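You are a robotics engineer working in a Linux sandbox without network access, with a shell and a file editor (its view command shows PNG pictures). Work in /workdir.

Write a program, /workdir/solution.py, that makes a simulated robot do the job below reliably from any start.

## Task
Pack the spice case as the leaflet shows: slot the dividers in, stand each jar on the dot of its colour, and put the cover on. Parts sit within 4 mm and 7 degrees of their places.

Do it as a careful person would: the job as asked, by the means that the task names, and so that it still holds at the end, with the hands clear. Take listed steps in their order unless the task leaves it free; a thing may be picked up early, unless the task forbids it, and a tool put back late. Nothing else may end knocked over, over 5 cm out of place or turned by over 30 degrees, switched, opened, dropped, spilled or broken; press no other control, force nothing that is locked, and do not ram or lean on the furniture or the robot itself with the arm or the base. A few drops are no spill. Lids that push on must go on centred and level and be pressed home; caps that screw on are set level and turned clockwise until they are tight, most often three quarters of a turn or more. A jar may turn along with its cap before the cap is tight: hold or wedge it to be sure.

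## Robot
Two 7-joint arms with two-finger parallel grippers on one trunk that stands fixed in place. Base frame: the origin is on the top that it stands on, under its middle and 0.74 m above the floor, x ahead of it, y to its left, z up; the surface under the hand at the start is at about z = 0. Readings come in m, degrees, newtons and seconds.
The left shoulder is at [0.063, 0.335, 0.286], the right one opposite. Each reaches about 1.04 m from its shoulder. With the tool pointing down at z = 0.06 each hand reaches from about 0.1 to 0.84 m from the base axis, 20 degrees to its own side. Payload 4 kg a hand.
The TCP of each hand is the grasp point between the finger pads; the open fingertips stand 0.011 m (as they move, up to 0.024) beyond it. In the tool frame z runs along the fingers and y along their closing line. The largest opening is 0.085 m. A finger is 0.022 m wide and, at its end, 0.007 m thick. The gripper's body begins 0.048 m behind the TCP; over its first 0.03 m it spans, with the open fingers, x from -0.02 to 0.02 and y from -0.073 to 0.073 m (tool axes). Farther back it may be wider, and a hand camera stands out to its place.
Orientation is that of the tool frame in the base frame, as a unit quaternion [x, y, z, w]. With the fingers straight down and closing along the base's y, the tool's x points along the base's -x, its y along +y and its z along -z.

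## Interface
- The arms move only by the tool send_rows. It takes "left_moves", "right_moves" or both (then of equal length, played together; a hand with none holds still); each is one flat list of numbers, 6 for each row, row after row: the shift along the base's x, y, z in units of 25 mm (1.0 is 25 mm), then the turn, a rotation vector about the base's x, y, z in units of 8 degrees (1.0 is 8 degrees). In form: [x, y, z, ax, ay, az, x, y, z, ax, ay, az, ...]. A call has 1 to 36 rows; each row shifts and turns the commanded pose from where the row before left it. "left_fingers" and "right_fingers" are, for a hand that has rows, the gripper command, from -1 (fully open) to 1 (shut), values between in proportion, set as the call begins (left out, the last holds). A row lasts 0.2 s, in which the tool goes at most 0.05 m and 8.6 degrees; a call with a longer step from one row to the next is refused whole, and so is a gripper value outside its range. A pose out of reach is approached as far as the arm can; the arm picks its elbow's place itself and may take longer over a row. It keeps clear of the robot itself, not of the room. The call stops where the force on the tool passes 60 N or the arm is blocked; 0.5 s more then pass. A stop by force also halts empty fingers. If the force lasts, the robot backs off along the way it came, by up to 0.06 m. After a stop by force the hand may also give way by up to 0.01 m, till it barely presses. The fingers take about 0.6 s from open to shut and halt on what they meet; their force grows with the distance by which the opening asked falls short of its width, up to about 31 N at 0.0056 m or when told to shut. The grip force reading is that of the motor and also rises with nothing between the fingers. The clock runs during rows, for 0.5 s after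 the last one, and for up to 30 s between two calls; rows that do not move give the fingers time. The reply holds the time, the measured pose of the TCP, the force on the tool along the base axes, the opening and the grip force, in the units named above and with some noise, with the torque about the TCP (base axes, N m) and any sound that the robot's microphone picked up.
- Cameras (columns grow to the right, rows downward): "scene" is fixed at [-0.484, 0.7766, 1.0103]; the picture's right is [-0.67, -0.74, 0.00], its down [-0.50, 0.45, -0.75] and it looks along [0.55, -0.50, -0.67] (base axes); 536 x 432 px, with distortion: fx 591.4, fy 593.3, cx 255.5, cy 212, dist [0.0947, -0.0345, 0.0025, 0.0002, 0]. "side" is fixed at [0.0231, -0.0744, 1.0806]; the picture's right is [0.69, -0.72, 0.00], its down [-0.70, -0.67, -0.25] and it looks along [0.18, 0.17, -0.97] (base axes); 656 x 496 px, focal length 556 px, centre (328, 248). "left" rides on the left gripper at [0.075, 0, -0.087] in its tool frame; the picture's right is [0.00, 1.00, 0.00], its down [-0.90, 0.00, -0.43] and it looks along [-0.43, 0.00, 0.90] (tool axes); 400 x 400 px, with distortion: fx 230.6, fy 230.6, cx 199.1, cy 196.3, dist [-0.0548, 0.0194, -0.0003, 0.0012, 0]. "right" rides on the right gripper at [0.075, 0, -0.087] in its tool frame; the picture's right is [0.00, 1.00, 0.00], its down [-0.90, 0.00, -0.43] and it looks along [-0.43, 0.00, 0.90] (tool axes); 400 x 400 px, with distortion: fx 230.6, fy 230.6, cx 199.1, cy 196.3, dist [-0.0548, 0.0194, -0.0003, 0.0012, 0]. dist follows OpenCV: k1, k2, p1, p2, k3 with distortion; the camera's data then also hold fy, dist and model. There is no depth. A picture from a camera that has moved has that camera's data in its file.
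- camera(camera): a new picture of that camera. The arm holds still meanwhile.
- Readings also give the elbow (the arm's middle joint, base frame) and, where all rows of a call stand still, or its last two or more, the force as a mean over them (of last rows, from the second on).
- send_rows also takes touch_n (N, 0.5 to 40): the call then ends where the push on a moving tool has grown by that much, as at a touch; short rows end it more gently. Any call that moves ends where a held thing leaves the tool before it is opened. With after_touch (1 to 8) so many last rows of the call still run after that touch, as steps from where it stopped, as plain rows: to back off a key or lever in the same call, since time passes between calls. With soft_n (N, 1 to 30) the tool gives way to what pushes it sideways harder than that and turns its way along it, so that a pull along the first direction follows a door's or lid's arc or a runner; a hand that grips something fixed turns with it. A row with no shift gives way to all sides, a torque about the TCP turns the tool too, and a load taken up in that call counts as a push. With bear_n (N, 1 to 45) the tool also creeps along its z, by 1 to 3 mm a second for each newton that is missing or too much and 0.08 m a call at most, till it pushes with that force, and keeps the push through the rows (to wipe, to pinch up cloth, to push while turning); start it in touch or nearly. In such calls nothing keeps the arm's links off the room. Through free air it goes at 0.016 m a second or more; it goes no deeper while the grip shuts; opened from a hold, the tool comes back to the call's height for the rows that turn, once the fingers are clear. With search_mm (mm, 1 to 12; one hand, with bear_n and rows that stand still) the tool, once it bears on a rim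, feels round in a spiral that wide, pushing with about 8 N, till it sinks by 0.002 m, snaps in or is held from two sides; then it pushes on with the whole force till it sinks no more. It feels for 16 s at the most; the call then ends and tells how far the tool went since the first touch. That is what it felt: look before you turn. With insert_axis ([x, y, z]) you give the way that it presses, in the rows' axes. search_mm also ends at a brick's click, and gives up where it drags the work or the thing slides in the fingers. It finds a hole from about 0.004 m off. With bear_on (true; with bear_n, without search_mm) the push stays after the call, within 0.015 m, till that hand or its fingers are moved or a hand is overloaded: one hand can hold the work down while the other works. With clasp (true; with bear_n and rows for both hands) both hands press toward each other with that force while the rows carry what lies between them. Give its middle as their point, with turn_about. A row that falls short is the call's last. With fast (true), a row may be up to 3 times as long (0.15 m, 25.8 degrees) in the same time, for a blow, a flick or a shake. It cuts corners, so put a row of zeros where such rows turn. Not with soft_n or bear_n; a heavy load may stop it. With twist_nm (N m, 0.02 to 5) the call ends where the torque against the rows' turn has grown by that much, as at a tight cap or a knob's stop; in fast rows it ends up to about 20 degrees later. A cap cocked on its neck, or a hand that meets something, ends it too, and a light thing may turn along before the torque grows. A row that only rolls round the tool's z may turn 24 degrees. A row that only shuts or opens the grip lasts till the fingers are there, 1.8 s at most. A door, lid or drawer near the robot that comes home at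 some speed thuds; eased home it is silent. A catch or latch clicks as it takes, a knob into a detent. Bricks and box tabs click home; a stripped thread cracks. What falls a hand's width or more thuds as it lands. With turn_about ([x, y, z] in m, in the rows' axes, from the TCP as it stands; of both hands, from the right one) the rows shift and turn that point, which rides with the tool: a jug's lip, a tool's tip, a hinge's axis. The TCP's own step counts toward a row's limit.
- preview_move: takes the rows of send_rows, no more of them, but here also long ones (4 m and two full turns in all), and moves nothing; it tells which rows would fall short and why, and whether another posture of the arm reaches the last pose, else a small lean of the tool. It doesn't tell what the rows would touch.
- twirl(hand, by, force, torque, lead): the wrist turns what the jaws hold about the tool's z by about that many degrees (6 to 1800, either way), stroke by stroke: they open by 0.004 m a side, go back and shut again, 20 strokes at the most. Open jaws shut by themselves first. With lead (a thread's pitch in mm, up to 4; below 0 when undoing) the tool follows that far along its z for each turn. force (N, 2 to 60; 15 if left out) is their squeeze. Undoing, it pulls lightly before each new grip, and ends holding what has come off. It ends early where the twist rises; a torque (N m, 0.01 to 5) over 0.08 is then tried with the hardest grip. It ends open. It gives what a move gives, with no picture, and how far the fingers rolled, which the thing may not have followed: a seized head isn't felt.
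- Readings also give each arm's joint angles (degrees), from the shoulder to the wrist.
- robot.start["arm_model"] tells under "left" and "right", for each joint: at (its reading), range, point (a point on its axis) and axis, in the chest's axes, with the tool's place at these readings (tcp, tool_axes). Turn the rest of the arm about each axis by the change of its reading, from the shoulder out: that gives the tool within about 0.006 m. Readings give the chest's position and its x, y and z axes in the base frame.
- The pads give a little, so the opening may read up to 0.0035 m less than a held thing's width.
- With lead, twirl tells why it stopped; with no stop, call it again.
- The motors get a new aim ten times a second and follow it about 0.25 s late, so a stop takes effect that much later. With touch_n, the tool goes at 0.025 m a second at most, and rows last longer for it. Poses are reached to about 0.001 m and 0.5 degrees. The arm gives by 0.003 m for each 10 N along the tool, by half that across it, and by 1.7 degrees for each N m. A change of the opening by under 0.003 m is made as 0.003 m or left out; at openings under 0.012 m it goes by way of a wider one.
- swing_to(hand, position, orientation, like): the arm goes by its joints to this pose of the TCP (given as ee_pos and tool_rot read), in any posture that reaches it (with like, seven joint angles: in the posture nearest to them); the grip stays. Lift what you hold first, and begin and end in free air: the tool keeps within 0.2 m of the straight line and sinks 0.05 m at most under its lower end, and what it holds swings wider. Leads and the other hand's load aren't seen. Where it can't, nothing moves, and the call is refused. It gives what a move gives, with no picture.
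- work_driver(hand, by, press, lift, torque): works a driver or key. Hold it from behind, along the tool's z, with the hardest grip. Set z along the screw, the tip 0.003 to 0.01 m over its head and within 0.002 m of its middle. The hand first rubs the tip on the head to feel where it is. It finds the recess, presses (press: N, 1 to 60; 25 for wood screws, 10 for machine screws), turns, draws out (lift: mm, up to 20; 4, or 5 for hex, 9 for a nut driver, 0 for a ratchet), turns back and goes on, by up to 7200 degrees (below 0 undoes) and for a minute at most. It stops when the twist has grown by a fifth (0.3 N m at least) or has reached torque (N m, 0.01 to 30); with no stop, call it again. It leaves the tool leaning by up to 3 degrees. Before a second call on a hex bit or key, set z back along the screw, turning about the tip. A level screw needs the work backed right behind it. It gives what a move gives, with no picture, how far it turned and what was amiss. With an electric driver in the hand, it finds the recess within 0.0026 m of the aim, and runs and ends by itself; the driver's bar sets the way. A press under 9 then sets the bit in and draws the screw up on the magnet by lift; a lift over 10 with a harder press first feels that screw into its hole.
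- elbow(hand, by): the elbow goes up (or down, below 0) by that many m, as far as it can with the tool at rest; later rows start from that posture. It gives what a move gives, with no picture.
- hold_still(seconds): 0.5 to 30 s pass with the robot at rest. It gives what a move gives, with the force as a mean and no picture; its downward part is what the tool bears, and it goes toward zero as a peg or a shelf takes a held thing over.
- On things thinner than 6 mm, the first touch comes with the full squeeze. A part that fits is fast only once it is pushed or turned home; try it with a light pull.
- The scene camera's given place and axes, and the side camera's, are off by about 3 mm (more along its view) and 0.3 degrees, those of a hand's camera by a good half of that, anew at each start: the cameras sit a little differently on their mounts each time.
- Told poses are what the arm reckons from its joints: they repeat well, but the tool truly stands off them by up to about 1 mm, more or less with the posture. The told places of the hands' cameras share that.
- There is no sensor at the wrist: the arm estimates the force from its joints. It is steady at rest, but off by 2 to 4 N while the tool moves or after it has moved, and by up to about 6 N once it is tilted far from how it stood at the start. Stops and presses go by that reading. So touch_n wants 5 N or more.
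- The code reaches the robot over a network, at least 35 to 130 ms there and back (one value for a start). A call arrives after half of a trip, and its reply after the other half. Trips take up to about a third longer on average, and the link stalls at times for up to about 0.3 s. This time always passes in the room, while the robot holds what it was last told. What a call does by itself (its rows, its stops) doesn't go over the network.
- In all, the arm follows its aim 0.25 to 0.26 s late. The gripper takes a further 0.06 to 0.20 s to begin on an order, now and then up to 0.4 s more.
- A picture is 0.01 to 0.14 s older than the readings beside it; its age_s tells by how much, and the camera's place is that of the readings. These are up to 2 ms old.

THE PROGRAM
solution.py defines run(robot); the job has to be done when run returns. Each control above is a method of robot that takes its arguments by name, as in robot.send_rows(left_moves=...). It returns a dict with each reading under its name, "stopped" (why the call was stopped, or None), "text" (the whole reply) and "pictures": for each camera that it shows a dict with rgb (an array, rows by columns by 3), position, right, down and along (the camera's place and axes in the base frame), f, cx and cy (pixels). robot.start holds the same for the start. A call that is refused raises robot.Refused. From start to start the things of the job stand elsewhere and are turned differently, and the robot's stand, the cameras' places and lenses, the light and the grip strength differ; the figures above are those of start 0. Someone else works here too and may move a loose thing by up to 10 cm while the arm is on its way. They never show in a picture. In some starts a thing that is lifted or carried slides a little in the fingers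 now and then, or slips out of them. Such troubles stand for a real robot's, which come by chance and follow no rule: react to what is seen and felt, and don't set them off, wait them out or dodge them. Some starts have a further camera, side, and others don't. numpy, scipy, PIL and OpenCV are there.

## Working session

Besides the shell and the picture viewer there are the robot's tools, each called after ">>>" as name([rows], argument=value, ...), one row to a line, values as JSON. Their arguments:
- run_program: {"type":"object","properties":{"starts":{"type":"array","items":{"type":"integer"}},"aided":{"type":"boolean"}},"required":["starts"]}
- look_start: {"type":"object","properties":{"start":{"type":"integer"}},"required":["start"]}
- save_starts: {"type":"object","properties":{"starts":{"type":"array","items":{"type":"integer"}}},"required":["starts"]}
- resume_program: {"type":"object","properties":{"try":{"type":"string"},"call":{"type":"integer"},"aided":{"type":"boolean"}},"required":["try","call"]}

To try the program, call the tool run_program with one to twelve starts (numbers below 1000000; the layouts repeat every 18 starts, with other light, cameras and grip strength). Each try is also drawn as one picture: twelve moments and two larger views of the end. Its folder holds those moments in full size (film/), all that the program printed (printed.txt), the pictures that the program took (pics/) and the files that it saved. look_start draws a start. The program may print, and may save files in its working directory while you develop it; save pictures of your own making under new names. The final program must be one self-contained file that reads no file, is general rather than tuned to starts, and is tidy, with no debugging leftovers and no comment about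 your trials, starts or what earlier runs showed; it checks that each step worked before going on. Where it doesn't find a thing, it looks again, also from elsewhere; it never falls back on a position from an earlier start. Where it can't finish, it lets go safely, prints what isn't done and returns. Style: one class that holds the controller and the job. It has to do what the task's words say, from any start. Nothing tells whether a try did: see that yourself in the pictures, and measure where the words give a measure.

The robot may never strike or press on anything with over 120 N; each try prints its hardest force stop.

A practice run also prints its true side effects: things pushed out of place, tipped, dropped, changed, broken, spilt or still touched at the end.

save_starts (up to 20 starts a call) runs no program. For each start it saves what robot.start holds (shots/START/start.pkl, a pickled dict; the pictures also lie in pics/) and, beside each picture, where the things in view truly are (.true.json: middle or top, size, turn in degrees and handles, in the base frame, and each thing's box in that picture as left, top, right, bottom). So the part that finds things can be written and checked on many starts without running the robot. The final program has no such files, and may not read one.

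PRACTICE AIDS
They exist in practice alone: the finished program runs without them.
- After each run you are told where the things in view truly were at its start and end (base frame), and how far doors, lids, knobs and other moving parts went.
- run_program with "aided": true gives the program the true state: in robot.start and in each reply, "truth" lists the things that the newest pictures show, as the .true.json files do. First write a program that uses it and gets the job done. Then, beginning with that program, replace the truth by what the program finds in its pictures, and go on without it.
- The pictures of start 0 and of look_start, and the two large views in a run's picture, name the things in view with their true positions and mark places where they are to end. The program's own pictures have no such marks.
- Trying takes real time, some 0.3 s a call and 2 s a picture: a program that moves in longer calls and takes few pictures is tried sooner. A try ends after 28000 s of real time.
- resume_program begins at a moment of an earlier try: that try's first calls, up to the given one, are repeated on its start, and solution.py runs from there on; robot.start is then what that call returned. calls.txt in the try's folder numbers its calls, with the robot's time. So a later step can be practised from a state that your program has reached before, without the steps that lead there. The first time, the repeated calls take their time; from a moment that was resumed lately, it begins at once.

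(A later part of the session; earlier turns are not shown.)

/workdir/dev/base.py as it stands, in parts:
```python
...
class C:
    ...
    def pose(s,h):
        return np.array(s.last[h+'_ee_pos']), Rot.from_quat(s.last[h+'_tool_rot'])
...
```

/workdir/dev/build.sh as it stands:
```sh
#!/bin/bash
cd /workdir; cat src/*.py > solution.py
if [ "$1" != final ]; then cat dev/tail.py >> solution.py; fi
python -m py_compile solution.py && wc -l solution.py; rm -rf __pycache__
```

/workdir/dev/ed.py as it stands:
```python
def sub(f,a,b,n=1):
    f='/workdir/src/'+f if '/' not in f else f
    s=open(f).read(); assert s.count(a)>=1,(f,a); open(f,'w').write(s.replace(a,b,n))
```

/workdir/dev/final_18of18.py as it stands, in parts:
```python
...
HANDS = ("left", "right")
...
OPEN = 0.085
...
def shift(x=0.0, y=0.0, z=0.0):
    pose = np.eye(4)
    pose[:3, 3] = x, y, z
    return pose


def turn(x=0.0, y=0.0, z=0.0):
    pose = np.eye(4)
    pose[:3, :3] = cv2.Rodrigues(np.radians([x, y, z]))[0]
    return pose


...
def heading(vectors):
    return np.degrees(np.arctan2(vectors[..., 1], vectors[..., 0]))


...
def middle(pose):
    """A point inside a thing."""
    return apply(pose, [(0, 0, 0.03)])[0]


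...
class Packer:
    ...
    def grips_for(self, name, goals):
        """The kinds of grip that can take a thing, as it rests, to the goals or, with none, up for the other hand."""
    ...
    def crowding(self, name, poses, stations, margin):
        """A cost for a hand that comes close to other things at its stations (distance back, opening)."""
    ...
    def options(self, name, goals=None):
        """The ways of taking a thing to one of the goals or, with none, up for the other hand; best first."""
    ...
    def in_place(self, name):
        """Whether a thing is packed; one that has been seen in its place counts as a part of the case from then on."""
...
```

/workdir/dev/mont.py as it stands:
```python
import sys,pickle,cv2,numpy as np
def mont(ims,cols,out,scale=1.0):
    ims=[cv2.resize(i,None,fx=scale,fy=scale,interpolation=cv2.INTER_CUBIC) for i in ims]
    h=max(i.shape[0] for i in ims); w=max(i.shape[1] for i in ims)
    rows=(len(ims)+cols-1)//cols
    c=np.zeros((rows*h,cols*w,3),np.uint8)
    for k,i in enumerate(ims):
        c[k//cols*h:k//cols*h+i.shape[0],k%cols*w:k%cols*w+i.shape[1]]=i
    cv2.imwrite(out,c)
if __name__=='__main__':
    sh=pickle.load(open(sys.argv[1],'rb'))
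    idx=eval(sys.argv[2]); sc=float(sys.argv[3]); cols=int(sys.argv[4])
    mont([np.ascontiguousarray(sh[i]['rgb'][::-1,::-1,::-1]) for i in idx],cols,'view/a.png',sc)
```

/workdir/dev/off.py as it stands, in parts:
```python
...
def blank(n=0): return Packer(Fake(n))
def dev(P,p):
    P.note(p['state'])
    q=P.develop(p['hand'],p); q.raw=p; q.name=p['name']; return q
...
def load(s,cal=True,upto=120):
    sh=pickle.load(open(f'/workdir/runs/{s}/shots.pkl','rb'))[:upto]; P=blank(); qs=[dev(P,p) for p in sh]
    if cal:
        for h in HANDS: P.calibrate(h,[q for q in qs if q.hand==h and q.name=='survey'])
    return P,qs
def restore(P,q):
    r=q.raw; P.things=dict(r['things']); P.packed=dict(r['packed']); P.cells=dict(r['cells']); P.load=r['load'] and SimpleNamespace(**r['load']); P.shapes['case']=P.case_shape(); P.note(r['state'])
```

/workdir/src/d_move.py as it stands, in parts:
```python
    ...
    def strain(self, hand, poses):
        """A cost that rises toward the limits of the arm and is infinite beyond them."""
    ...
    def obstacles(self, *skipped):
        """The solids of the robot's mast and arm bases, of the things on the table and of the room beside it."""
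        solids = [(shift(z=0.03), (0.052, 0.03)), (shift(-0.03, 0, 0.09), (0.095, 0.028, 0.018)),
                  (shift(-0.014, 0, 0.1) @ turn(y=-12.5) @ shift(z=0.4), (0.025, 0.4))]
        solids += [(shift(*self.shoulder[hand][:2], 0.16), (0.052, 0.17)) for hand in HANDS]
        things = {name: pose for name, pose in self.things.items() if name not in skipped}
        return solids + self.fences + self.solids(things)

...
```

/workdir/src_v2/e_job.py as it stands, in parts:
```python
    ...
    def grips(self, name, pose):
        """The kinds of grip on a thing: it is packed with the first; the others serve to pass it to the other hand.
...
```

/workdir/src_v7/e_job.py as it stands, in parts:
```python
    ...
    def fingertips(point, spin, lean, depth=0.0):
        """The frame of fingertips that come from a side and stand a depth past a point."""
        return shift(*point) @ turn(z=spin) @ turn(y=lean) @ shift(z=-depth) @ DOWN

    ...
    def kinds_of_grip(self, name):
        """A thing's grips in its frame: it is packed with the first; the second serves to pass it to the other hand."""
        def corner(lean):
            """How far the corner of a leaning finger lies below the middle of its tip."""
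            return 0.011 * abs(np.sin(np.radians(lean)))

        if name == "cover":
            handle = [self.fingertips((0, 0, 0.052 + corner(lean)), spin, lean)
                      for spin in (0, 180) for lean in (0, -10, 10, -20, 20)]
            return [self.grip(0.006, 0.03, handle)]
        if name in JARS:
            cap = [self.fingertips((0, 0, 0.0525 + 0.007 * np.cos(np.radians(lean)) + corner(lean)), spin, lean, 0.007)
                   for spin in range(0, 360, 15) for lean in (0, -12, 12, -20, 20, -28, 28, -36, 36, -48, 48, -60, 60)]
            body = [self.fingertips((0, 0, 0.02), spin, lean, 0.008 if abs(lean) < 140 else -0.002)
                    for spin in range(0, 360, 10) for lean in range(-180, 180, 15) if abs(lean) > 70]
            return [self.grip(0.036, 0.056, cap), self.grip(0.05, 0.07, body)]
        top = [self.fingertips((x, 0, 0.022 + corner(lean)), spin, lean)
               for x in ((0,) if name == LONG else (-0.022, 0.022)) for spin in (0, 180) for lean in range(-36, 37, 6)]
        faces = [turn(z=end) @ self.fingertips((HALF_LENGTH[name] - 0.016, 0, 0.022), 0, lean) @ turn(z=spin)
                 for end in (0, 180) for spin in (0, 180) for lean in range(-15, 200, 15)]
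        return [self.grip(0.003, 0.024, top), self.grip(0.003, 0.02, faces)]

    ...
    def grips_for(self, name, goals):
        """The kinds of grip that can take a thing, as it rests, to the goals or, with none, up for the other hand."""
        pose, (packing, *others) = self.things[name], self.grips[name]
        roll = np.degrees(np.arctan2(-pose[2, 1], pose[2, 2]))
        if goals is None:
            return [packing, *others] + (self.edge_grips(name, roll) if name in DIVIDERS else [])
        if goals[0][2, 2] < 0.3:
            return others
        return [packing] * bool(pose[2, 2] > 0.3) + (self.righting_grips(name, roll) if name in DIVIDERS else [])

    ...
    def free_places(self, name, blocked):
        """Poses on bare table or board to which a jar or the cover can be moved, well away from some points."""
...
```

```bash
cd /workdir && cat src/a_head.py; tail -25 runs/027_start181/log.txt | cut -c1-200; tail -25 runs/027_start184/log.txt | cut -c1-200
```

```text
"""Packs the spice case: dividers in, each jar on the dot of its colour, cover on.

Poses are 4 x 4 matrices in the base frame; lengths are in metres, angles in degrees.
A thing's own frame has its origin in the middle of its bottom, x along its length and z up.
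"""
import itertools
from collections import Counter
from types import SimpleNamespace

import cv2
import numpy as np
from numpy.linalg import inv, norm
from scipy.ndimage import gaussian_filter
from scipy.optimize import linear_sum_assignment
from scipy.spatial import KDTree
from scipy.spatial.transform import Rotation

HANDS = ("left", "right")
OTHER = {"left": "right", "right": "left"}
SIDE = {"left": 1, "right": -1}
UP = np.array([0.0, 0.0, 1.0])

# The robot: largest opening, TCP to wrist, the arm's two links, and a posture with the elbow up.
OPEN = 0.085
WRIST = 0.309
UPPER_ARM = 0.4208
FOREARM = 0.3143
POSTURE = [-15, 5, 0, 100, 0, 75, -45]
# Hands and loads cross the table above this height.
CRUISE = 0.105

# The case: pitch of its cells, and heights of its floor, its rim, the packed jars and the cover's lower edge.
CELL = 0.057
FLOOR = 0.004
RIM = 0.05
CAPS = 0.074
COVER_SEAT = 0.0275
CELLS = [(i * CELL, j * CELL) for j in (0.5, -0.5) for i in (1, 0, -1)]

LONG = "long divider"
CROSS = ("first cross divider", "second cross divider")
DIVIDERS = (*CROSS, LONG)
HALF_LENGTH = {LONG: 0.083, **dict.fromkeys(CROSS, 0.0545)}
JARS = ("mint", "paprika", "turmeric", "sumac", "pepper", "salt")
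# The leaflet's steps; within a step the order is free.
STEPS = ((LONG,), CROSS, JARS[:3], JARS[3:], ("cover",))
# The rack is the board with slots in which the dividers come, the tray the plain board for the jars.
THINGS = ("leaflet", "case", "cover", "rack", "tray", "basket", LONG, *CROSS, *JARS)
SLOTS = {LONG: [(0, -0.035, 0.009)], **dict.fromkeys(CROSS, [(-0.068, -0.105, 0.009), (0.068, -0.105, 0.009)])}

# Where the hands look from to see the whole table: target, distance, heading and slope of the view.
SURVEY = {"left": [((0.37, 0.48, 0), 0.44, 70, 30), ((0.27, 0.4, 0), 0.42, 200, 30),
                   ((0.27, 0.2, 0), 0.4, 195, 32), ((0.42, 0.3, 0), 0.45, -90, 12),
                   ((0.35, 0.03, 0), 0.42, -90, 18)],
          "right": [((0.25, -0.15, 0), 0.44, 105, 30), ((0.4, -0.3, 0), 0.44, -135, 30),
                    ((0.25, -0.2, 0), 0.44, -90, 30), ((0.35, -0.4, 0), 0.44, -45, 30),
                    ((0.4, -0.45, 0), 0.44, -150, 30)]}
TABLE = (-0.05, 0.75, -0.75, 0.75)

# Middle and tolerance of log(red / green) and log(blue / green) against the table top,
# and of the log brightness against the bright parts of the picture.
COLOURS = {"mint": ((-0.82, -0.3, -0.6), (0.36, 0.36, 1.6)),
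           "paprika": ((1.08, 0.1, -0.4), (0.52, 0.36, 1.6)),
           "turmeric": ((0.15, -1.5, -0.2), (0.28, 0.85, 1.5)),
           "sumac": ((0.5, 1.02, -0.8), (0.36, 0.45, 1.5)),
           "pepper": ((-0.1, 0.32, -2.0), (0.25, 0.3, 1.0)),
           "salt": ((-0.72, 0.9, -0.6), (0.34, 0.3, 1.5)),
           "teal": ((-0.7, 0.4, -0.8), (0.25, 0.17, 1.2)),
           "walnut": ((0.2, -0.14, -0.7), (0.12, 0.2, 0.9)),
           "birch": ((0.05, -0.1, -0.7), (0.14, 0.2, 1.2)),
           "white": ((-0.13, 0.28, 0.15), (0.1, 0.12, 0.45)),
           "cream": ((-0.11, 0.21, -0.1), (0.09, 0.1, 0.5)),
           "grey": ((-0.22, 0.34, -0.5), (0.12, 0.15, 0.7)),
           "table": ((0, 0, -0.2), (0.13, 0.22, 0.8)),
           "ground": ((-0.07, 0.12, -0.2), (0.3, 0.45, 1.0))}


def shift(x=0.0, y=0.0, z=0.0):
    pose = np.eye(4)
    pose[:3, 3] = x, y, z
    return pose


def turn(x=0.0, y=0.0, z=0.0):
    pose = np.eye(4)
    pose[:3, :3] = cv2.Rodrigues(np.radians([x, y, z]))[0]
    return pose


def apply(pose, points):
    return np.asarray(points) @ np.swapaxes(pose[..., :3, :3], -1, -2) + pose[..., None, :3, 3]


def rotvec(pose):
    return Rotation.from_matrix(pose[..., :3, :3]).as_rotvec(degrees=True)


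def unit(vectors):
    return vectors / np.maximum(norm(vectors, axis=-1, keepdims=True), 1e-9)


def angle(a, b):
    return np.degrees(np.arccos(np.clip((a * b).sum(-1), -1, 1)))


def swing(a, b):
    """The shortest rotation vector that turns direction a into direction b."""
    return unit(np.cross(a, b)) * angle(a, b)[..., None]


def heading(vectors):
    return np.degrees(np.arctan2(vectors[..., 1], vectors[..., 0]))


def wrap(degrees):
    return (degrees + 180) % 360 - 180


def near(a, b, distance, degrees):
    return norm(a[:3, 3] - b[:3, 3]) < distance and norm(rotvec(a @ inv(b))) < degrees


def middle(pose):
    """A point inside a thing."""
    return apply(pose, [(0, 0, 0.03)])[0]


def excess(value, scale):
    """A cost that begins where a value passes zero."""
    return (np.maximum(value, 0) / scale) ** 2


def loop(corners):
    return list(zip(corners, corners[1:] + corners[:1]))


def rectangle(x, y, z):
    return [(x, y, z), (-x, y, z), (-x, -y, z), (x, -y, z)]


def box_edges(x, y, low, high):
    bottom, top = rectangle(x, y, low), rectangle(x, y, high)
    return loop(bottom) + loop(top) + list(zip(bottom, top))


def circle(radius, z, x=0.0, y=0.0, count=28):
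    return [(x + radius * np.cos(a), y + radius * np.sin(a), z) for a in np.arange(count) * 2 * np.pi / count]


def fingertip(opening):
    """How far the fingertips stand beyond the TCP."""
    return 0.024 - 0.013 * (opening / OPEN) ** 2.4


DOWN = turn(y=180)
UPSIDE_DOWN = shift(z=0.044) @ turn(x=180)
CAMERA_MOUNT = shift(0.075, 0, -0.0872) @ turn(y=-25.5) @ turn(z=90)
HOME = {hand: shift(0.35, SIDE[hand] * 0.36, 0.3) @ turn(z=180 + SIDE[hand] * 60) @ DOWN for hand in HANDS}


class Packer:
    """Sees with the hand cameras, plans for both arms and packs the case."""

    def __init__(self, robot):
        self.robot = robot
        self.random = np.random.default_rng(0)
        self.things = {}  # poses of the loose things that have been found
        self.sources = {}  # the pictures in which each was found
        self.packed = {}  # poses of the packed things in the case's frame
        self.skew = dict.fromkeys(CROSS, 0)  # how far each cross divider stands askew
        self.cells = {}  # each jar's place in the case's frame
        self.load = None  # what a hand holds, and how
        self.watched = None  # the pose of the holding hand that the free hand is watching
        self.overview = []  # the latest pictures of the whole table
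        self.first_overview = []
        self.fences = []  # solids that fill the room beside the table
        self.cleared = Counter()  # how often one thing has been moved for the sake of another
        self.missed = []  # tool poses at which a grasp has failed
        self.shapes = {name: self.shape(name) for name in (*THINGS, "pads") if name != "case"}
        self.shapes["case"] = self.case_shape()
        self.grips = {name: self.kinds_of_grip(name) for step in STEPS for name in step}
        self.mount = {hand: CAMERA_MOUNT for hand in HANDS}
        self.table = {hand: np.array([0.19, -0.4, 0]) for hand in HANDS}
        self.tool, self.width, self.elbow, self.joints = {}, {}, {}, {}
        self.note(robot.start)
        model = robot.start["arm_model"]
        self.shoulder = {hand: np.add(robot.start["chest position"], model[hand]["point"][1]) for hand in HANDS}
        self.roll_sense = {hand: -np.sign(np.dot(model[hand]["axis"][6], model[hand]["tool_axes"][2]))
                           for hand in HANDS}

428  760 HANDOVER pepper
431  767     fit pepper [119] q 0.57 n 160 d [ 5.3  0.1 -0.9  0.2  1.1 -0. ] (0.390 -0.088 0.199 t41 y130) err [ 1.2 -2.  -0.7] tilt 40 yaw +0.0
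431  767     fit pepper [119] q 0.58 n 160 d [ 5.3  0.  -1.   0.1  1.1 -0. ] (0.390 -0.088 0.199 t41 y130) err [ 1.3 -2.1 -0.7] tilt 40 yaw +0.0
435  774     refine pepper [121] q 0.63 c 0.45 n 135 (0.390 -0.087 0.198 t40 y130) err [ 0.7 -0.2 -2.1] tilt 40 yaw +0.0
435  774     refine pepper [121, 120] q 0.58 c 0.59 n 299 (0.389 -0.087 0.199 t40 y130) err [-0.2  0.3 -0.9] tilt 40 yaw +0.0
437  776     refine pepper [122] q 0.67 c 0.43 n 178 (0.388 -0.087 0.199 t40 y130) err [-0.6  0.4 -0.8] tilt 40 yaw +0.0
437  776     refine pepper [122, 121, 120] q 0.60 c 0.61 n 476 (0.389 -0.087 0.199 t40 y130) err [-0.1  0.3 -1.2] tilt 40 yaw +0.0
443  785   take True width 0.0356 [57.7, 12.5, 5.5, 125.0, 20.0, 2.4, 67.8]
448  794   swing right [29.6, -2.5, 34.8, 110.0, 1.4, 71.9, -55.6] [-0.2, -1.2, 5.8, 109.2, 0.2, 71.9, -54.3]
448  794   handover True
451  799   watch True slope 65 off -16 [-15.1, 22.5, 11.6, 131.8, -54.2, 70.4, -22.5]
453  799     fit pepper [123, 124] q 0.73 n 265 d [ 0.1 -0.  -0.5  0.1  0.3  0. ] (0.322 -0.059 0.117 t0 y-8) err [-0.8  0.1 -0.5] tilt 0 yaw +0.0
453  799     fit case [123, 124] q 0.66 n 701 d [-0.1 -0.8 -0.6  0.   0.  -0. ] (0.346 -0.072 0.024 t0 y-119) err [-0.8  0.5 -0.6] tilt 0 yaw -0.2
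459  808     fit pepper [125, 126] q 0.70 n 160 d [ 0.1 -0.1 -0.1 -0.  -0.   0. ] (0.322 -0.059 0.039 t0 y25) err [-0.9 -0.1 -0.5] tilt 0 yaw +0.0
459  808     fit case [125, 126] q 0.70 n 691 d [-0.1  0.1 -0.7  0.   0.   0.1] (0.346 -0.072 0.024 t0 y-119) err [-0.6  0.6 -0.7] tilt 0 yaw -0.1
459  808   misfit pepper side 0.8 high 0.2 turn 0.1
459  808   lower 0 7 OK
464  813     fit pepper [127, 128] q 0.66 n 177 d [ 0.3  0.  -0.   0.4  0.  -0. ] (0.322 -0.059 0.039 t1 y22) err [-1.   0.2 -0.5] tilt 0 yaw +0.0
464  813     fit case [127, 128] q 0.66 n 752 d [-0.  -0.3 -0.4  0.   0.  -0. ] (0.346 -0.072 0.025 t0 y-119) err [-0.9  0.8 -0.4] tilt 0 yaw -0.1
464  813   misfit pepper side 0.9 high -0.1 turn 0.5
465  816 NO PLAN sumac 24
465  816 NO PLAN sumac False
465  816 NO PLAN sumac 72
465  816 NO PLAN sumac False
466  823 END ['long divider', 'paprika', 'turmeric', 'mint', 'salt', 'first cross divider', 'second cross divider', 'pepper'] real 868 cpu 144 MB 477 pics 129
500  924     refine pepper [140] q 0.71 c 0.50 n 135 (0.301 0.121 0.205 t40 y90) err [0.4 0.2 0.4] tilt 40 yaw +0.0
500  924     refine pepper [140, 139] q 0.72 c 0.61 n 365 (0.301 0.121 0.205 t40 y90) err [ 0.3 -0.2 -0. ] tilt 40 yaw +0.0
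502  926     refine pepper [141] q 0.75 c 0.49 n 173 (0.301 0.121 0.205 t40 y90) err [ 0.3 -0.1  0.3] tilt 40 yaw +0.0
502  926     refine pepper [141, 140, 139] q 0.73 c 0.62 n 538 (0.301 0.121 0.205 t40 y90) err [ 0.3 -0.1  0.2] tilt 40 yaw +0.0
510  937   take True width 0.0356 [19.0, 3.9, 24.8, 134.4, -50.5, 59.3, 39.3]
515  950   swing right [-85.9, 4.6, -82.6, 107.7, 4.7, 71.8, -58.1] [-51.5, 0.2, -44.6, 107.8, 0.0, 72.1, -53.1]
515  950   handover True
518  956   watch True slope 55 off 20 [-61.0, 2.3, -30.0, 134.7, -44.5, 65.8, -46.9]
520  956     fit pepper [142, 143] q 0.73 n 263 d [-0.2 -0.1  0.4  0.1 -0.   0. ] (0.331 -0.097 0.117 t0 y-67) err [-0.6 -0.3  0.1] tilt 0 yaw +0.0
520  956     fit case [142, 143] q 0.63 n 806 d [ 0.   0.3 -0.4 -0.  -0.  -0. ] (0.360 -0.100 0.025 t0 y85) err [-1.1 -0.2 -0.4] tilt 0 yaw -0.2
526  965     fit pepper [144, 145] q 0.72 n 159 d [ 0.1  0.  -0.   0.  -0.1  0. ] (0.332 -0.098 0.040 t0 y-70) err [0.3 0.1 0.6] tilt 0 yaw +0.0
526  965     fit case [144, 145] q 0.65 n 792 d [-0.  -0.1  0.1 -0.  -0.  -0.1] (0.360 -0.100 0.025 t0 y85) err [-1.  -0.3  0.1] tilt 0 yaw -0.3
526  965   misfit pepper side 0.7 high 0.3 turn 0.2
526  965   lower 0 7 OK
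531  970     fit pepper [146, 147] q 0.63 n 192 d [-0.1  0.4 -0.8  0.1  0.1  0. ] (0.332 -0.098 0.039 t0 y-37) err [-0.1  0.2 -0.2] tilt 0 yaw +0.0
531  970     fit case [146, 147] q 0.67 n 843 d [ 0.2 -0.2 -0.3  0.  -0.   0.1] (0.360 -0.100 0.025 t0 y85) err [-0.8 -0.1 -0.3] tilt 0 yaw -0.2
531  970   misfit pepper side 0.3 high 0.0 turn 0.2
533  975   swing right [-48.3, -0.3, -41.1, 108.2, -0.5, 71.7, -52.9] [-48.0, 0.2, -41.3, 107.9, 0.0, 72.1, -53.2]
533  975 NO PLAN sumac 24
533  975 NO PLAN sumac False
533  975 NO PLAN sumac 72
533  975 NO PLAN sumac False
535  983   swing left [34.9, -2.7, 39.6, 110.0, 1.9, 72.0, -55.9] [9.1, -1.5, 14.7, 109.4, 0.5, 72.0, -54.4]
536  986   swing right [-48.0, 0.2, -41.3, 107.9, 0.0, 72.1, -53.2] [-48.0, 0.2, -41.3, 107.9, 0.0, 72.1, -53.2]
536  986 END ['long divider', 'turmeric', 'paprika', 'mint', 'salt', 'first cross divider', 'second cross divider', 'pepper'] real 990 cpu 161 MB 537 pics 148
```

```bash
cd /workdir && cat src/d_move.py | sed -n 1,175p
```

```text
    # ------------------------------------------------------------------ the arms

    def note(self, reply):
        """Keeps the readings of a reply; tells whether its call ran through."""
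        for hand in HANDS:
            self.tool[hand] = shift(*reply[hand + "_ee_pos"])
            self.tool[hand][:3, :3] = Rotation.from_quat(reply[hand + "_tool_rot"]).as_matrix()
            self.width[hand] = reply[hand + "_grip_width"]
            self.elbow[hand] = np.array(reply[hand + "_elbow"])
            self.joints[hand] = reply[hand + "_joint angles"]
        return not reply.get("stopped")

    def span(self, hand, poses):
        """From the shoulder to the wrist."""
        return poses[..., :3, 3] - WRIST * poses[..., :3, 2] - self.shoulder[hand]

    def split(self, hand, poses):
        """A tool's orientation as its lean from straight down, the arm's bearing, and the roll against that bearing."""
        axis, x = poses[..., :3, 2], poses[..., :3, 0]
        level = x - (axis - UP) * x[..., 2:] / np.minimum(axis[..., 2:] - 1, -1e-9)
        bearing = heading(self.span(hand, poses))
        return swing(-UP, axis), bearing, wrap(heading(level) - bearing)

    def roll(self, hand):
        """The tool's present roll, counted on past half a turn."""
        rough = self.roll_sense[hand] * (self.joints[hand][6] + 0.6 * self.joints[hand][4])
        return rough + wrap(self.split(hand, self.tool[hand])[2] - rough)

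    def strain(self, hand, poses):
        """A cost that rises toward the limits of the arm and is infinite beyond them."""
        span = self.span(hand, poses)
        length, line = norm(span, axis=-1), unit(span)
        cosine = np.clip((length ** 2 + FOREARM ** 2 - UPPER_ARM ** 2) / (2 * length * FOREARM), -1, 1)[..., None]
        bend = angle(cosine * line - np.sqrt(1 - cosine ** 2) * unit(UP - line * line[..., 2:]), poses[..., :3, 2])
        cost = (excess(0.275 - length, 0.025) + excess(length - 0.66, 0.05) + excess(bend - 95, 15)
                + excess(np.abs(self.split(hand, poses)[2]) - 130, 35))
        return np.where((length > 0.249) & (length < 0.72) & (bend < 116), cost, np.inf)

    def obstacles(self, *skipped):
        """The solids of the robot's mast and arm bases, of the things on the table and of the room beside it."""
        solids = [(shift(z=0.03), (0.052, 0.03)), (shift(-0.03, 0, 0.09), (0.095, 0.028, 0.018)),
                  (shift(-0.014, 0, 0.1) @ turn(y=-12.5) @ shift(z=0.4), (0.025, 0.4))]
        solids += [(shift(*self.shoulder[hand][:2], 0.16), (0.052, 0.17)) for hand in HANDS]
        things = {name: pose for name, pose in self.things.items() if name not in skipped}
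        return solids + self.fences + self.solids(things)

    def arm_solids(self, hand):
        """The solids of an arm as it stands, with its load."""
        solids = self.hand_solids(self.tool[hand], self.width[hand])
        for end in (self.shoulder[hand], self.shoulder[hand] + self.span(hand, self.tool[hand])):
            link = end - self.elbow[hand]
            solids.append((shift(*(end - link / 2)) @ turn(*swing(UP, unit(link))), (0.05, norm(link) / 2)))
        if self.holds(hand):
            solids += self.solids({self.load.name: self.tool[hand] @ self.load.grip})
        return solids

    def load_balls(self, name, grip):
        """Small balls along the edges of a held thing, in the tool frame."""
        edges = self.shapes[name].edges
        points = np.linspace(edges[:, 0], edges[:, 1], 4, endpoint=False).reshape(-1, 3)
        if name in JARS:
            points = edges[::5, 0]
        return np.column_stack([apply(grip, points), np.full(len(points), 0.001)])

    def clearance(self, poses, balls, solids):
        """For each tool pose, the least distance of the balls from the table and the solids."""
        points = apply(np.asarray(poses), balls[:, :3])
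        return (np.minimum(points[..., 2], self.gap(points, solids)) - balls[:, 3]).min(-1)

    def sweep(self, hand, start, goal, roll):
        """Poses along a line that bends round the shoulder; the wrist rolls the way that keeps it in its range."""
        (lean_a, bearing_a, roll_a), (lean_b, bearing_b, roll_b) = self.split(hand, start), self.split(hand, goal)
        yaw = bearing_a + roll + wrap(roll_a - roll)
        spin = bearing_b + roll_b - yaw
        if abs(wrap(spin)) < 20:
            spin = wrap(spin)
        line = goal[:3, 3] - start[:3, 3]
        count = int(np.ceil(max(norm(line) / 0.035, np.hypot(spin, norm(lean_b - lean_a)) / 7.5, 1)))
        poses = []
        for t in np.arange(1, count) / count:
            lean = lean_a + t * (lean_b - lean_a)
            pose = shift(*(start[:3, 3] + t * line)) @ turn(*lean) @ turn(z=yaw + t * spin + 180) @ DOWN
            span = self.span(hand, pose)
            lack = np.sqrt(max(0.255 ** 2 - span[2] ** 2, 0.15 ** 2)) - norm(span[:2])
            poses.append(shift(*(max(lack, 0) * unit(span[:2]))) @ pose)
        return poses + [goal], yaw + spin - bearing_b

    def route(self, hand, start, goal, roll, balls, solids):
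        """Poses that lead up, across and down, as low as keeps the balls clear; None if there is no room."""
        ends = np.array([start, goal])
        lowest = (apply(ends, balls[:, :3])[..., 2] - balls[:, 3]).min(1)
        levels = ends[:, 2, 3] + np.maximum(CRUISE - lowest, 0)
        best = (0.008, None)
        for rise, lead in itertools.product((0, 0.05, 0.1, 0.16, 0.23, 0.3), (None, 0, 1)):
            stops = [shift(z=max(level, levels.min() + rise) - pose[2, 3]) @ pose for level, pose in zip(levels, ends)]
            if lead is not None:
                stops.insert(1, shift(*(stops[1 - lead] - stops[lead])[:3, 3] / 2) @ stops[lead])
            stops = [start, *stops, goal]
            path, allowance, rolled = [], [], roll
            for i, (a, b) in enumerate(zip(stops, stops[1:])):
                if not near(a, b, 1e-4, 0.01):
                    leg, rolled = self.sweep(hand, a, b, rolled)
                    path += leg
                    allowance += [0.01 if i in (0, len(stops) - 2) else 0] * len(leg)
            if norm(self.span(hand, np.array(path)), axis=-1).max() < 0.725:
                room = min((self.clearance(path, balls, solids) + allowance).min(), 0.03)
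                room -= 0.006 * np.isinf(self.strain(hand, np.array(path))).sum()
                if room > best[0] + 0.002:
                    best = (room, path)
            if best[0] > 0.025:
                break
        return best[1]

    def way(self, hand, goal):
        """A route for the hand from where it is, or None."""
        if near(self.tool[hand], goal, 0.02, 10):
            return [goal]
        balls = self.hand_balls(self.width[hand])
        if self.holds(hand):
            balls = np.vstack([balls, self.load_balls(self.load.name, self.load.grip)])
        solids = self.obstacles() + self.arm_solids(OTHER[hand])
        return self.route(hand, self.tool[hand], goal, self.roll(hand), balls, solids)

    def rows(self, hand, poses):
        chain = np.array([self.tool[hand], *poses])
        return np.hstack([np.diff(chain[:, :3, 3], axis=0) / 0.025, rotvec(chain[1:] @ inv(chain[:-1])) / 8])

    def in_reach(self, hand, poses):
        kept = np.unique(np.linspace(len(poses) - 1, 0, 36).round().astype(int))
        rows = self.rows(hand, [poses[i] for i in kept])
        try:
            reply = self.robot.preview_move(**{hand + "_moves": rows.ravel().tolist()})
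        except self.robot.Refused:
            return False
        return "fall short" not in reply["text"]

    def follow(self, hand, poses, step=0.04, **options):
        """Moves through the poses in rows of at most one step; tells whether nothing stopped the hand."""
        rows = []
        for row in self.rows(hand, poses):
            count = int(np.ceil(max(norm(row[:3]) * 0.025 / step, norm(row[3:]) * 8 / 8.4, 1e-6)))
            rows += [row / count] * count
        rows.append(np.zeros(6))
        return all(self.note(self.robot.send_rows(**{hand + "_moves": np.ravel(rows[i:i + 36]).tolist()}, **options))
                   for i in range(0, len(rows), 36))

    def settle(self, hand, goal, touch=10):
        """Feels its way straight to a pose close by and corrects what is left over."""
        for _ in range(3):
            if near(self.tool[hand], goal, 0.0004, 0.3) or not self.follow(hand, [goal], step=0.005, touch_n=touch):
                break
        return near(self.tool[hand], goal, 0.004, 3)

    def travel(self, hand, goal):
        path = self.way(hand, goal)
        return bool(path) and self.follow(hand, path) and near(self.tool[hand], goal, 0.015, 6)

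    def fingers(self, hand, opening):
        self.note(self.robot.send_rows(**{hand + "_moves": [0.0] * 6, hand + "_fingers": 1 - 2 * opening / OPEN}))

    def park(self, hand):
        """Takes the hand to its own side and brings its elbow back up."""
        home = HOME[hand]
        if not self.holds(hand):
            self.watched = None
        if not near(self.tool[hand], home, 0.02, 8) and not self.travel(hand, home):
            self.travel(OTHER[hand], HOME[OTHER[hand]])
            if not self.travel(hand, home):
                self.follow(hand, [shift(z=max(0.3 - self.tool[hand][2, 3], 0)) @ self.tool[hand]], touch_n=20)
                self.travel(hand, home)
        askew = max(abs(self.joints[hand][2]), abs(self.joints[hand][4])) > 30
        if (askew or not near(self.tool[hand], home, 0.02, 8)) and self.tool[hand][2, 3] > 0.25:
            self.swing_to(hand, home)

    def swing_to(self, hand, pose):
```

```bash
cd /workdir/dev && cat > t50.py <<'EOF'
from off import *
for run in ('027_start181','027_start184'):
    sh=pickle.load(open(f'/workdir/runs/{run}/shots.pkl','rb')); P=blank(); q=dev(P,sh[-1]); restore(P,q)
    P.fences=[(shift(0.3,s*(0.56+0.22),0.5),(0.6,0.2,0.5)) for s in (1,-1)]
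    P.in_place('pepper')
    print(run,{k:(v[:3,3].round(3),round(heading(v[:3,0]))) for k,v in P.things.items()})
    name='sumac'; pose=P.things[name]; print(pose.round(3))
    for k,grip in enumerate(P.grips_for(name,None)):
        grasps=grip.grasps[(pose@grip.grasps)[:,2,2]<-0.6]; picks=pose@grasps
        print(' grip',k,len(grasps))
        for st in ((0,grip.width),(0,grip.opening),(0.035,OPEN),(0.09,OPEN)):
            c=P.crowding(name,picks,(st,),0.015); print('   ',st,np.isfinite(c).sum())
        c=P.crowding(name,picks,((0,grip.width),(0,grip.opening),(0.035,OPEN),(0.09,OPEN)),0.015)
        print('   all',np.isfinite(c).sum())
        for h in HANDS:
            s=np.maximum(P.strain(h,picks),P.strain(h,picks@shift(z=-0.09))); print('   ',h,np.isfinite(s).sum(),np.isfinite(s+c).sum())
    o=P.options(name); print(' options',len(o),[round(x.cost,1) for x in o[:5]])
    for s in P.obstacles(name): print('    ',s[0][:3,3].round(3),np.round(s[1],3))
EOF
OMP_NUM_THREADS=1 timeout 300 python t50.py
```

```text
027_start181 {'leaflet': (array([ 0.51, -0.08,  0.  ]), 0), 'case': (array([ 0.35, -0.07, -0.  ]), -119), 'cover': (array([0.45, 0.23, 0.01]), 5), 'rack': (array([ 0.34,  0.22, -0.  ]), -91), 'tray': (array([ 0.34, -0.37, -0.  ]), 90), 'basket': (array([ 0.35,  0.49, -0.  ]), 0), 'sumac': (array([ 0.15, -0.31,  0.03]), 76)}
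[[ 0.    0.98 -0.17  0.15]
 [ 0.01 -0.17 -0.98 -0.31]
 [-1.    0.   -0.01  0.03]
 [ 0.    0.    0.    1.  ]]
 grip 0 24
    (0, 0.036) 0
    (0, 0.056) 0
    (0.035, 0.085) 0
    (0.09, 0.085) 0
   all 0
    left 0 0
    right 12 0
 grip 1 98
    (0, 0.05) 0
    (0, 0.07) 0
    (0.035, 0.085) 28
    (0.09, 0.085) 53
   all 0
    left 66 0
    right 32 0
 options 0 []
     [0.   0.   0.03] [0.05 0.03]
     [-0.03  0.    0.09] [0.1  0.03 0.02]
     [-0.1   0.    0.49] [0.03 0.4 ]
     [0.06 0.34 0.16] [0.05 0.17]
     [ 0.06 -0.34  0.16] [0.05 0.17]
     [0.3  0.78 0.5 ] [0.6 0.2 0.5]
     [ 0.3  -0.78  0.5 ] [0.6 0.2 0.5]
     [ 0.58 -0.08  0.13] [0.   0.21 0.15]
     [ 0.64 -0.08  0.06] [0.06 0.21 0.06]
     [0.39 0.   0.02] [0.   0.06 0.03]
     [ 0.3  -0.15  0.02] [0.   0.06 0.03]
     [ 0.3  -0.04  0.02] [0.09 0.   0.03]
     [ 0.4  -0.1   0.02] [0.09 0.   0.03]
     [ 0.35 -0.07  0.  ] [0.09 0.06 0.  ]
     [ 0.35 -0.07  0.03] [0.08 0.   0.02]
     [ 0.37 -0.09  0.03] [0.03 0.02]
     [ 0.37 -0.09  0.05] [0.02 0.  ]
     [ 0.37 -0.09  0.06] [0.02 0.01]
     [ 0.4  -0.04  0.03] [0.03 0.02]
     [ 0.4  -0.04  0.05] [0.02 0.  ]
     [ 0.4  -0.04  0.06] [0.02 0.01]
     [ 0.34 -0.14  0.03] [0.03 0.02]
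     [ 0.34 -0.14  0.05] [0.02 0.  ]
     [ 0.34 -0.14  0.06] [0.02 0.01]
     [ 0.35 -0.01  0.03] [0.03 0.02]
     [ 0.35 -0.01  0.05] [0.02 0.  ]
     [ 0.35 -0.01  0.06] [0.02 0.01]
     [ 0.36 -0.05  0.03] [0.05 0.   0.02]
     [ 0.33 -0.1   0.03] [0.05 0.   0.02]
     [ 0.32 -0.06  0.03] [0.03 0.02]
     [ 0.32 -0.06  0.05] [0.02 0.  ]
     [ 0.32 -0.06  0.06] [0.02 0.01]
     [0.45 0.23 0.03] [0.09 0.06 0.02]
     [0.45 0.23 0.07] [0.03 0.   0.01]
     [0.34 0.22 0.  ] [0.14 0.14 0.  ]
     [0.3  0.22 0.02] [0.05 0.01 0.01]
     [0.24 0.29 0.02] [0.03 0.01 0.01]
     [0.23 0.16 0.02] [0.03 0.01 0.01]
     [ 0.34 -0.37  0.  ] [0.14 0.14 0.  ]
     [0.35 0.49 0.04] [0.14 0.11 0.04]
027_start184 {'leaflet': (array([ 0.51, -0.08,  0.  ]), 0), 'case': (array([ 0.36, -0.1 ,  0.  ]), 85), 'cover': (array([0.48, 0.26, 0.01]), 4), 'rack': (array([0.34, 0.22, 0.  ]), -87), 'tray': (array([ 0.33, -0.39,  0.  ]), 83), 'basket': (array([ 0.35,  0.49, -0.  ]), 0), 'sumac': (array([ 0.27, -0.19,  0.03]), -58)}
[[ 0.    0.83  0.55  0.27]
 [-0.    0.55 -0.83 -0.19]
 [-1.   -0.    0.    0.03]
 [ 0.    0.    0.    1.  ]]
 grip 0 24
    (0, 0.036) 18
    (0, 0.056) 16
    (0.035, 0.085) 22
    (0.09, 0.085) 18
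   all 16
    left 0 0
    right 20 16
 grip 1 98
    (0, 0.05) 0
    (0, 0.07) 0
    (0.035, 0.085) 50
    (0.09, 0.085) 67
   all 0
    left 90 0
    right 62 0
 options 0 []
     [0.   0.   0.03] [0.05 0.03]
     [-0.03  0.    0.09] [0.1  0.03 0.02]
     [-0.1   0.    0.49] [0.03 0.4 ]
     [0.06 0.34 0.16] [0.05 0.17]
     [ 0.06 -0.34  0.16] [0.05 0.17]
     [0.3  0.78 0.5 ] [0.6 0.2 0.5]
     [ 0.3  -0.78  0.5 ] [0.6 0.2 0.5]
     [ 0.58 -0.08  0.13] [0.   0.21 0.15]
     [ 0.64 -0.08  0.06] [0.06 0.21 0.06]
     [ 0.35 -0.19  0.03] [0.   0.06 0.03]
     [ 0.37 -0.01  0.03] [0.   0.06 0.03]
     [ 0.42 -0.11  0.03] [0.09 0.   0.03]
     [ 0.3  -0.1   0.03] [0.09 0.   0.03]
     [ 0.36 -0.1   0.  ] [0.09 0.06 0.  ]
     [ 0.36 -0.1   0.03] [0.08 0.   0.02]
     [ 0.39 -0.05  0.03] [0.03 0.02]
     [ 0.39 -0.05  0.05] [0.02 0.  ]
     [ 0.39 -0.05  0.06] [0.02 0.01]
     [ 0.39 -0.1   0.03] [0.03 0.02]
     [ 0.39 -0.1   0.05] [0.02 0.  ]
     [ 0.39 -0.1   0.06] [0.02 0.01]
     [ 0.38 -0.16  0.03] [0.03 0.02]
     [ 0.38 -0.16  0.05] [0.02 0.  ]
     [ 0.38 -0.16  0.06] [0.02 0.01]
     [ 0.34 -0.04  0.03] [0.03 0.02]
     [ 0.34 -0.04  0.05] [0.02 0.  ]
     [ 0.34 -0.04  0.06] [0.02 0.01]
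     [ 0.36 -0.13  0.03] [0.05 0.   0.02]
     [ 0.36 -0.07  0.03] [0.05 0.   0.02]
     [ 0.33 -0.1   0.03] [0.03 0.02]
     [ 0.33 -0.1   0.05] [0.02 0.  ]
     [ 0.33 -0.1   0.06] [0.02 0.01]
     [0.48 0.26 0.04] [0.09 0.06 0.02]
     [0.49 0.26 0.07] [0.03 0.   0.01]
     [0.34 0.22 0.  ] [0.14 0.14 0.  ]
     [0.31 0.22 0.02] [0.05 0.01 0.01]
     [0.23 0.28 0.02] [0.03 0.01 0.01]
     [0.24 0.15 0.02] [0.03 0.01 0.01]
     [ 0.33 -0.39  0.  ] [0.14 0.14 0.  ]
     [0.35 0.49 0.04] [0.14 0.11 0.04]
```

```bash
cd /workdir && rm -rf src_v8 && cp -r src src_v8 && cd dev && cat > e51.py <<'EOF'
from ed import sub
f='/workdir/src/e_job.py'
sub(f,'''        """A thing's grips in its frame: it is packed with the first; the second serves to pass it to the other hand."""
''','''        """A thing's grips in its frame.

        It is packed with the first; the second serves to pass it to the other hand, the third to move it clear.
        """
''')
sub(f,'''            return [self.grip(0.036, 0.056, cap), self.grip(0.05, 0.07, body)]
''','''            ends = [self.fingertips((0, 0, 0.035), spin, 90, 0.008) @ turn(z=quarter)
                    for spin in range(0, 360, 10) for quarter in (-90, 90)]
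            return [self.grip(0.036, 0.056, cap), self.grip(0.05, 0.07, body), self.grip(0.07, OPEN, ends)]
''')
sub(f,'''        pose, (packing, *others) = self.things[name], self.grips[name]
''','''        pose, grips = self.things[name], self.grips[name]
''')
sub(f,'''            return [packing, *others] + (self.edge_grips''','''            return grips[:2] + (self.edge_grips''')
sub(f,'''            return others
        return [packing] * bool(pose''','''            return grips[1:]
        return grips[:1] * bool(pose''')
EOF
cat ed.py; python e51.py && cat > t51.py <<'EOF'
from off import *
for run in ('027_start181','027_start184'):
    sh=pickle.load(open(f'/workdir/runs/{run}/shots.pkl','rb')); P=blank(); q=dev(P,sh[-1]); restore(P,q)
    P.fences=[(shift(0.3,s*(0.56+0.22),0.5),(0.6,0.2,0.5)) for s in (1,-1)]
    P.first_overview=P.overview=[dev(P,p) for p in sh[:10]]; restore(P,q)
    P.in_place('pepper')
    name='sumac'; pose=P.things[name]
    goals=P.free_places(name,middle(pose)[None]); print(len(goals))
    o=P.options(name,goals); print(' options',len(o))
    for x in o[:6]:
        pk=pose@x.grasp; print('  ',x.hand,x.width,round(x.cost,1),pk[:3,3],pk[:3,2],'goal',x.goal[:3,3])
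EOF
OMP_NUM_THREADS=1 timeout 300 python t51.py; tail -4 ../runs/027_start181/calls.txt | cut -c1-150; tail -6 ../runs/027_start184/calls.txt | cut -c1-150
```

```text
def sub(f,a,b,n=1):
    f='/workdir/src/'+f if '/' not in f else f
    s=open(f).read(); assert s.count(a)>=1,(f,a); open(f,'w').write(s.replace(a,b,n))
72
 options 4
   right 0.07 11.3 [ 0.14 -0.34  0.03] [-0.63  0.12 -0.77] goal [ 0.19 -0.05  0.02]
   right 0.07 14.6 [ 0.14 -0.34  0.03] [-0.63  0.12 -0.77] goal [ 0.34 -0.25  0.02]
   right 0.07 17.4 [ 0.15 -0.34  0.03] [-0.75  0.14 -0.64] goal [ 0.37 -0.26  0.02]
   right 0.07 28.7 [ 0.15 -0.34  0.03] [-0.75  0.14 -0.64] goal [ 0.21 -0.06  0.02]
72
 options 16
   right 0.07 1.2 [ 0.29 -0.22  0.03] [ 0. -0. -1.] goal [ 0.34 -0.28  0.03]
   right 0.07 1.3 [ 0.29 -0.22  0.03] [-0.14 -0.1  -0.98] goal [ 0.34 -0.28  0.03]
   left 0.07 2.0 [ 0.29 -0.22  0.03] [ 0. -0. -1.] goal [ 0.16 -0.04  0.03]
   left 0.07 2.1 [ 0.29 -0.22  0.03] [ 0. -0. -1.] goal [ 0.16 -0.04  0.03]
   left 0.07 2.4 [ 0.29 -0.22  0.03] [-0.14 -0.1  -0.98] goal [ 0.16 -0.04  0.03]
   left 0.07 2.4 [ 0.29 -0.22  0.03] [-0.14 -0.1  -0.98] goal [ 0.16 -0.04  0.03]
463 812.7 s camera
464 812.9 s camera
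465 815.8 s send_rows
466 823.1 s send_rows
531 969.9 s camera
532 972.9 s send_rows
533 975.3 s swing_to
534 980.0 s send_rows
535 983.1 s swing_to
536 985.5 s swing_to
```

```bash
cd /workdir && sed -i 's/^INJECT = .*/INJECT = ()/' dev/tail.py && dev/build.sh
```

```text
1949 solution.py
```

>>> resume_program(try="027_start184", call=536, aided=true)

```text
start 184: the program ran to its end; ended at 1094 s after 42 calls; force stops 0; side effects: none; picture: runs/028_start184/film.png
truly, at the start (base frame, m): spice case middle [0.36, -0.1, 0.025], turned -95.0 degrees; long divider middle [0.308, 0.217, 0.031], turned -87.0 degrees; cross divider middle [0.235, 0.282, 0.031], turned -87.0 degrees; cross divider middle [0.241, 0.146, 0.031], turned -87.0 degrees; turmeric jar middle [0.298, -0.483, 0.044], turned 24.0 degrees; paprika jar middle [0.196, -0.401, 0.044], turned -11.0 degrees; mint jar middle [0.438, -0.564, 0.039], turned -135.0 degrees; salt jar middle [0.118, -0.176, 0.035], turned 131.0 degrees; pepper jar middle [0.342, -0.304, 0.044], turned 176.0 degrees; sumac jar middle [0.583, -0.376, 0.035], turned 48.0 degrees; spice case cover middle [0.487, 0.263, 0.046], turned 4.0 degrees; spice case leaflet middle [0.605, -0.08, 0.133], turned -90.0 degrees; jar board middle [0.332, -0.389, 0.005], turned -97.0 degrees; divider board middle [0.343, 0.219, 0.013], turned -87.0 degrees
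truly, at the end (base frame, m): spice case middle [0.361, -0.1, 0.025], turned -95.0 degrees; long divider middle [0.36, -0.101, 0.026], turned -95.0 degrees; cross divider middle [0.358, -0.129, 0.026], turned 175.0 degrees; cross divider middle [0.363, -0.072, 0.026], turned -5.0 degrees; turmeric jar middle [0.394, -0.046, 0.039], turned 94.0 degrees; paprika jar middle [0.389, -0.103, 0.039], turned 29.0 degrees; mint jar middle [0.386, -0.158, 0.039], turned 160.0 degrees; salt jar middle [0.338, -0.041, 0.039], turned 156.0 degrees; pepper jar middle [0.332, -0.098, 0.039], turned -46.0 degrees; sumac jar middle [0.288, -0.218, 0.025], turned 40.0 degrees; spice case cover middle [0.486, 0.263, 0.046], turned 4.0 degrees; teal t-shirt middle [0.364, 0.504, 0.04], its own corners (two of the hem, then the upper outer ends) [[0.424, 0.53, 0.005], [0.373, 0.483, 0.005], [0.257, 0.516, 0.005], [0.339, 0.544, 0.005]], the middle of its top edge [0.348, 0.523, 0.083], 17% lying open; jar board middle [0.332, -0.389, 0.005], turned -97.0 degrees; clothes basket middle [0.345, 0.492, 0.045], turned -90.0 degrees; divider board middle [0.342, 0.219, 0.013], turned -87.0 degrees; spice case leaflet middle [0.605, -0.08, 0.133], turned -90.0 degrees
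Stopped: the colours of the dots cannot be read. Not packed: long divider, first cross divider, second cross divider, mint, paprika, turmeric, sumac, pepper, salt, cover.
```

>>> resume_program(try="027_start181", call=466, aided=true)

```text
start 181: the program ran to its end; ended at 926 s after 40 calls; force stops 0; side effects: none; picture: runs/029_start181/film.png
truly, at the start (base frame, m): spice case middle [0.347, -0.073, 0.025], turned -119.0 degrees; long divider middle [0.306, 0.225, 0.031], turned -91.0 degrees; cross divider middle [0.238, 0.294, 0.031], turned -91.0 degrees; cross divider middle [0.235, 0.158, 0.031], turned -91.0 degrees; turmeric jar middle [0.139, -0.151, 0.035], turned 105.0 degrees; paprika jar middle [0.27, -0.314, 0.044], turned 51.0 degrees; mint jar middle [0.374, -0.571, 0.035], turned 136.0 degrees; salt jar middle [0.161, -0.518, 0.035], turned -169.0 degrees; pepper jar middle [0.345, -0.467, 0.044], turned -12.0 degrees; sumac jar middle [0.154, -0.448, 0.025], turned 96.0 degrees; spice case cover middle [0.454, 0.234, 0.047], turned -175.0 degrees; spice case leaflet middle [0.605, -0.08, 0.133], turned -90.0 degrees; divider board middle [0.341, 0.224, 0.013], turned -91.0 degrees; jar board middle [0.345, -0.37, 0.005], turned -90.0 degrees
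truly, at the end (base frame, m): spice case middle [0.347, -0.073, 0.025], turned -119.0 degrees; long divider middle [0.347, -0.073, 0.026], turned -119.0 degrees; cross divider middle [0.361, -0.048, 0.026], turned 150.0 degrees; cross divider middle [0.332, -0.098, 0.026], turned -29.0 degrees; turmeric jar middle [0.399, -0.038, 0.039], turned 76.0 degrees; paprika jar middle [0.371, -0.087, 0.039], turned 97.0 degrees; mint jar middle [0.343, -0.136, 0.039], turned -170.0 degrees; salt jar middle [0.349, -0.01, 0.039], turned -94.0 degrees; pepper jar middle [0.323, -0.059, 0.039], turned -108.0 degrees; sumac jar middle [0.139, -0.343, 0.025], turned 170.0 degrees; spice case cover middle [0.453, 0.234, 0.047], turned -175.0 degrees; jar board middle [0.345, -0.37, 0.005], turned -90.0 degrees; teal t-shirt middle [0.363, 0.504, 0.04], its own corners (two of the hem, then the upper outer ends) [[0.424, 0.53, 0.005], [0.373, 0.483, 0.005], [0.257, 0.516, 0.005], [0.339, 0.544, 0.005]], the middle of its top edge [0.348, 0.523, 0.083], 17% lying open; clothes basket middle [0.345, 0.492, 0.045], turned -90.0 degrees; divider board middle [0.34, 0.224, 0.013], turned -91.0 degrees; spice case leaflet middle [0.605, -0.08, 0.133], turned -90.0 degrees
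Stopped: the colours of the dots cannot be read. Not packed: long divider, first cross divider, second cross divider, mint, paprika, turmeric, sumac, pepper, salt, cover.
```

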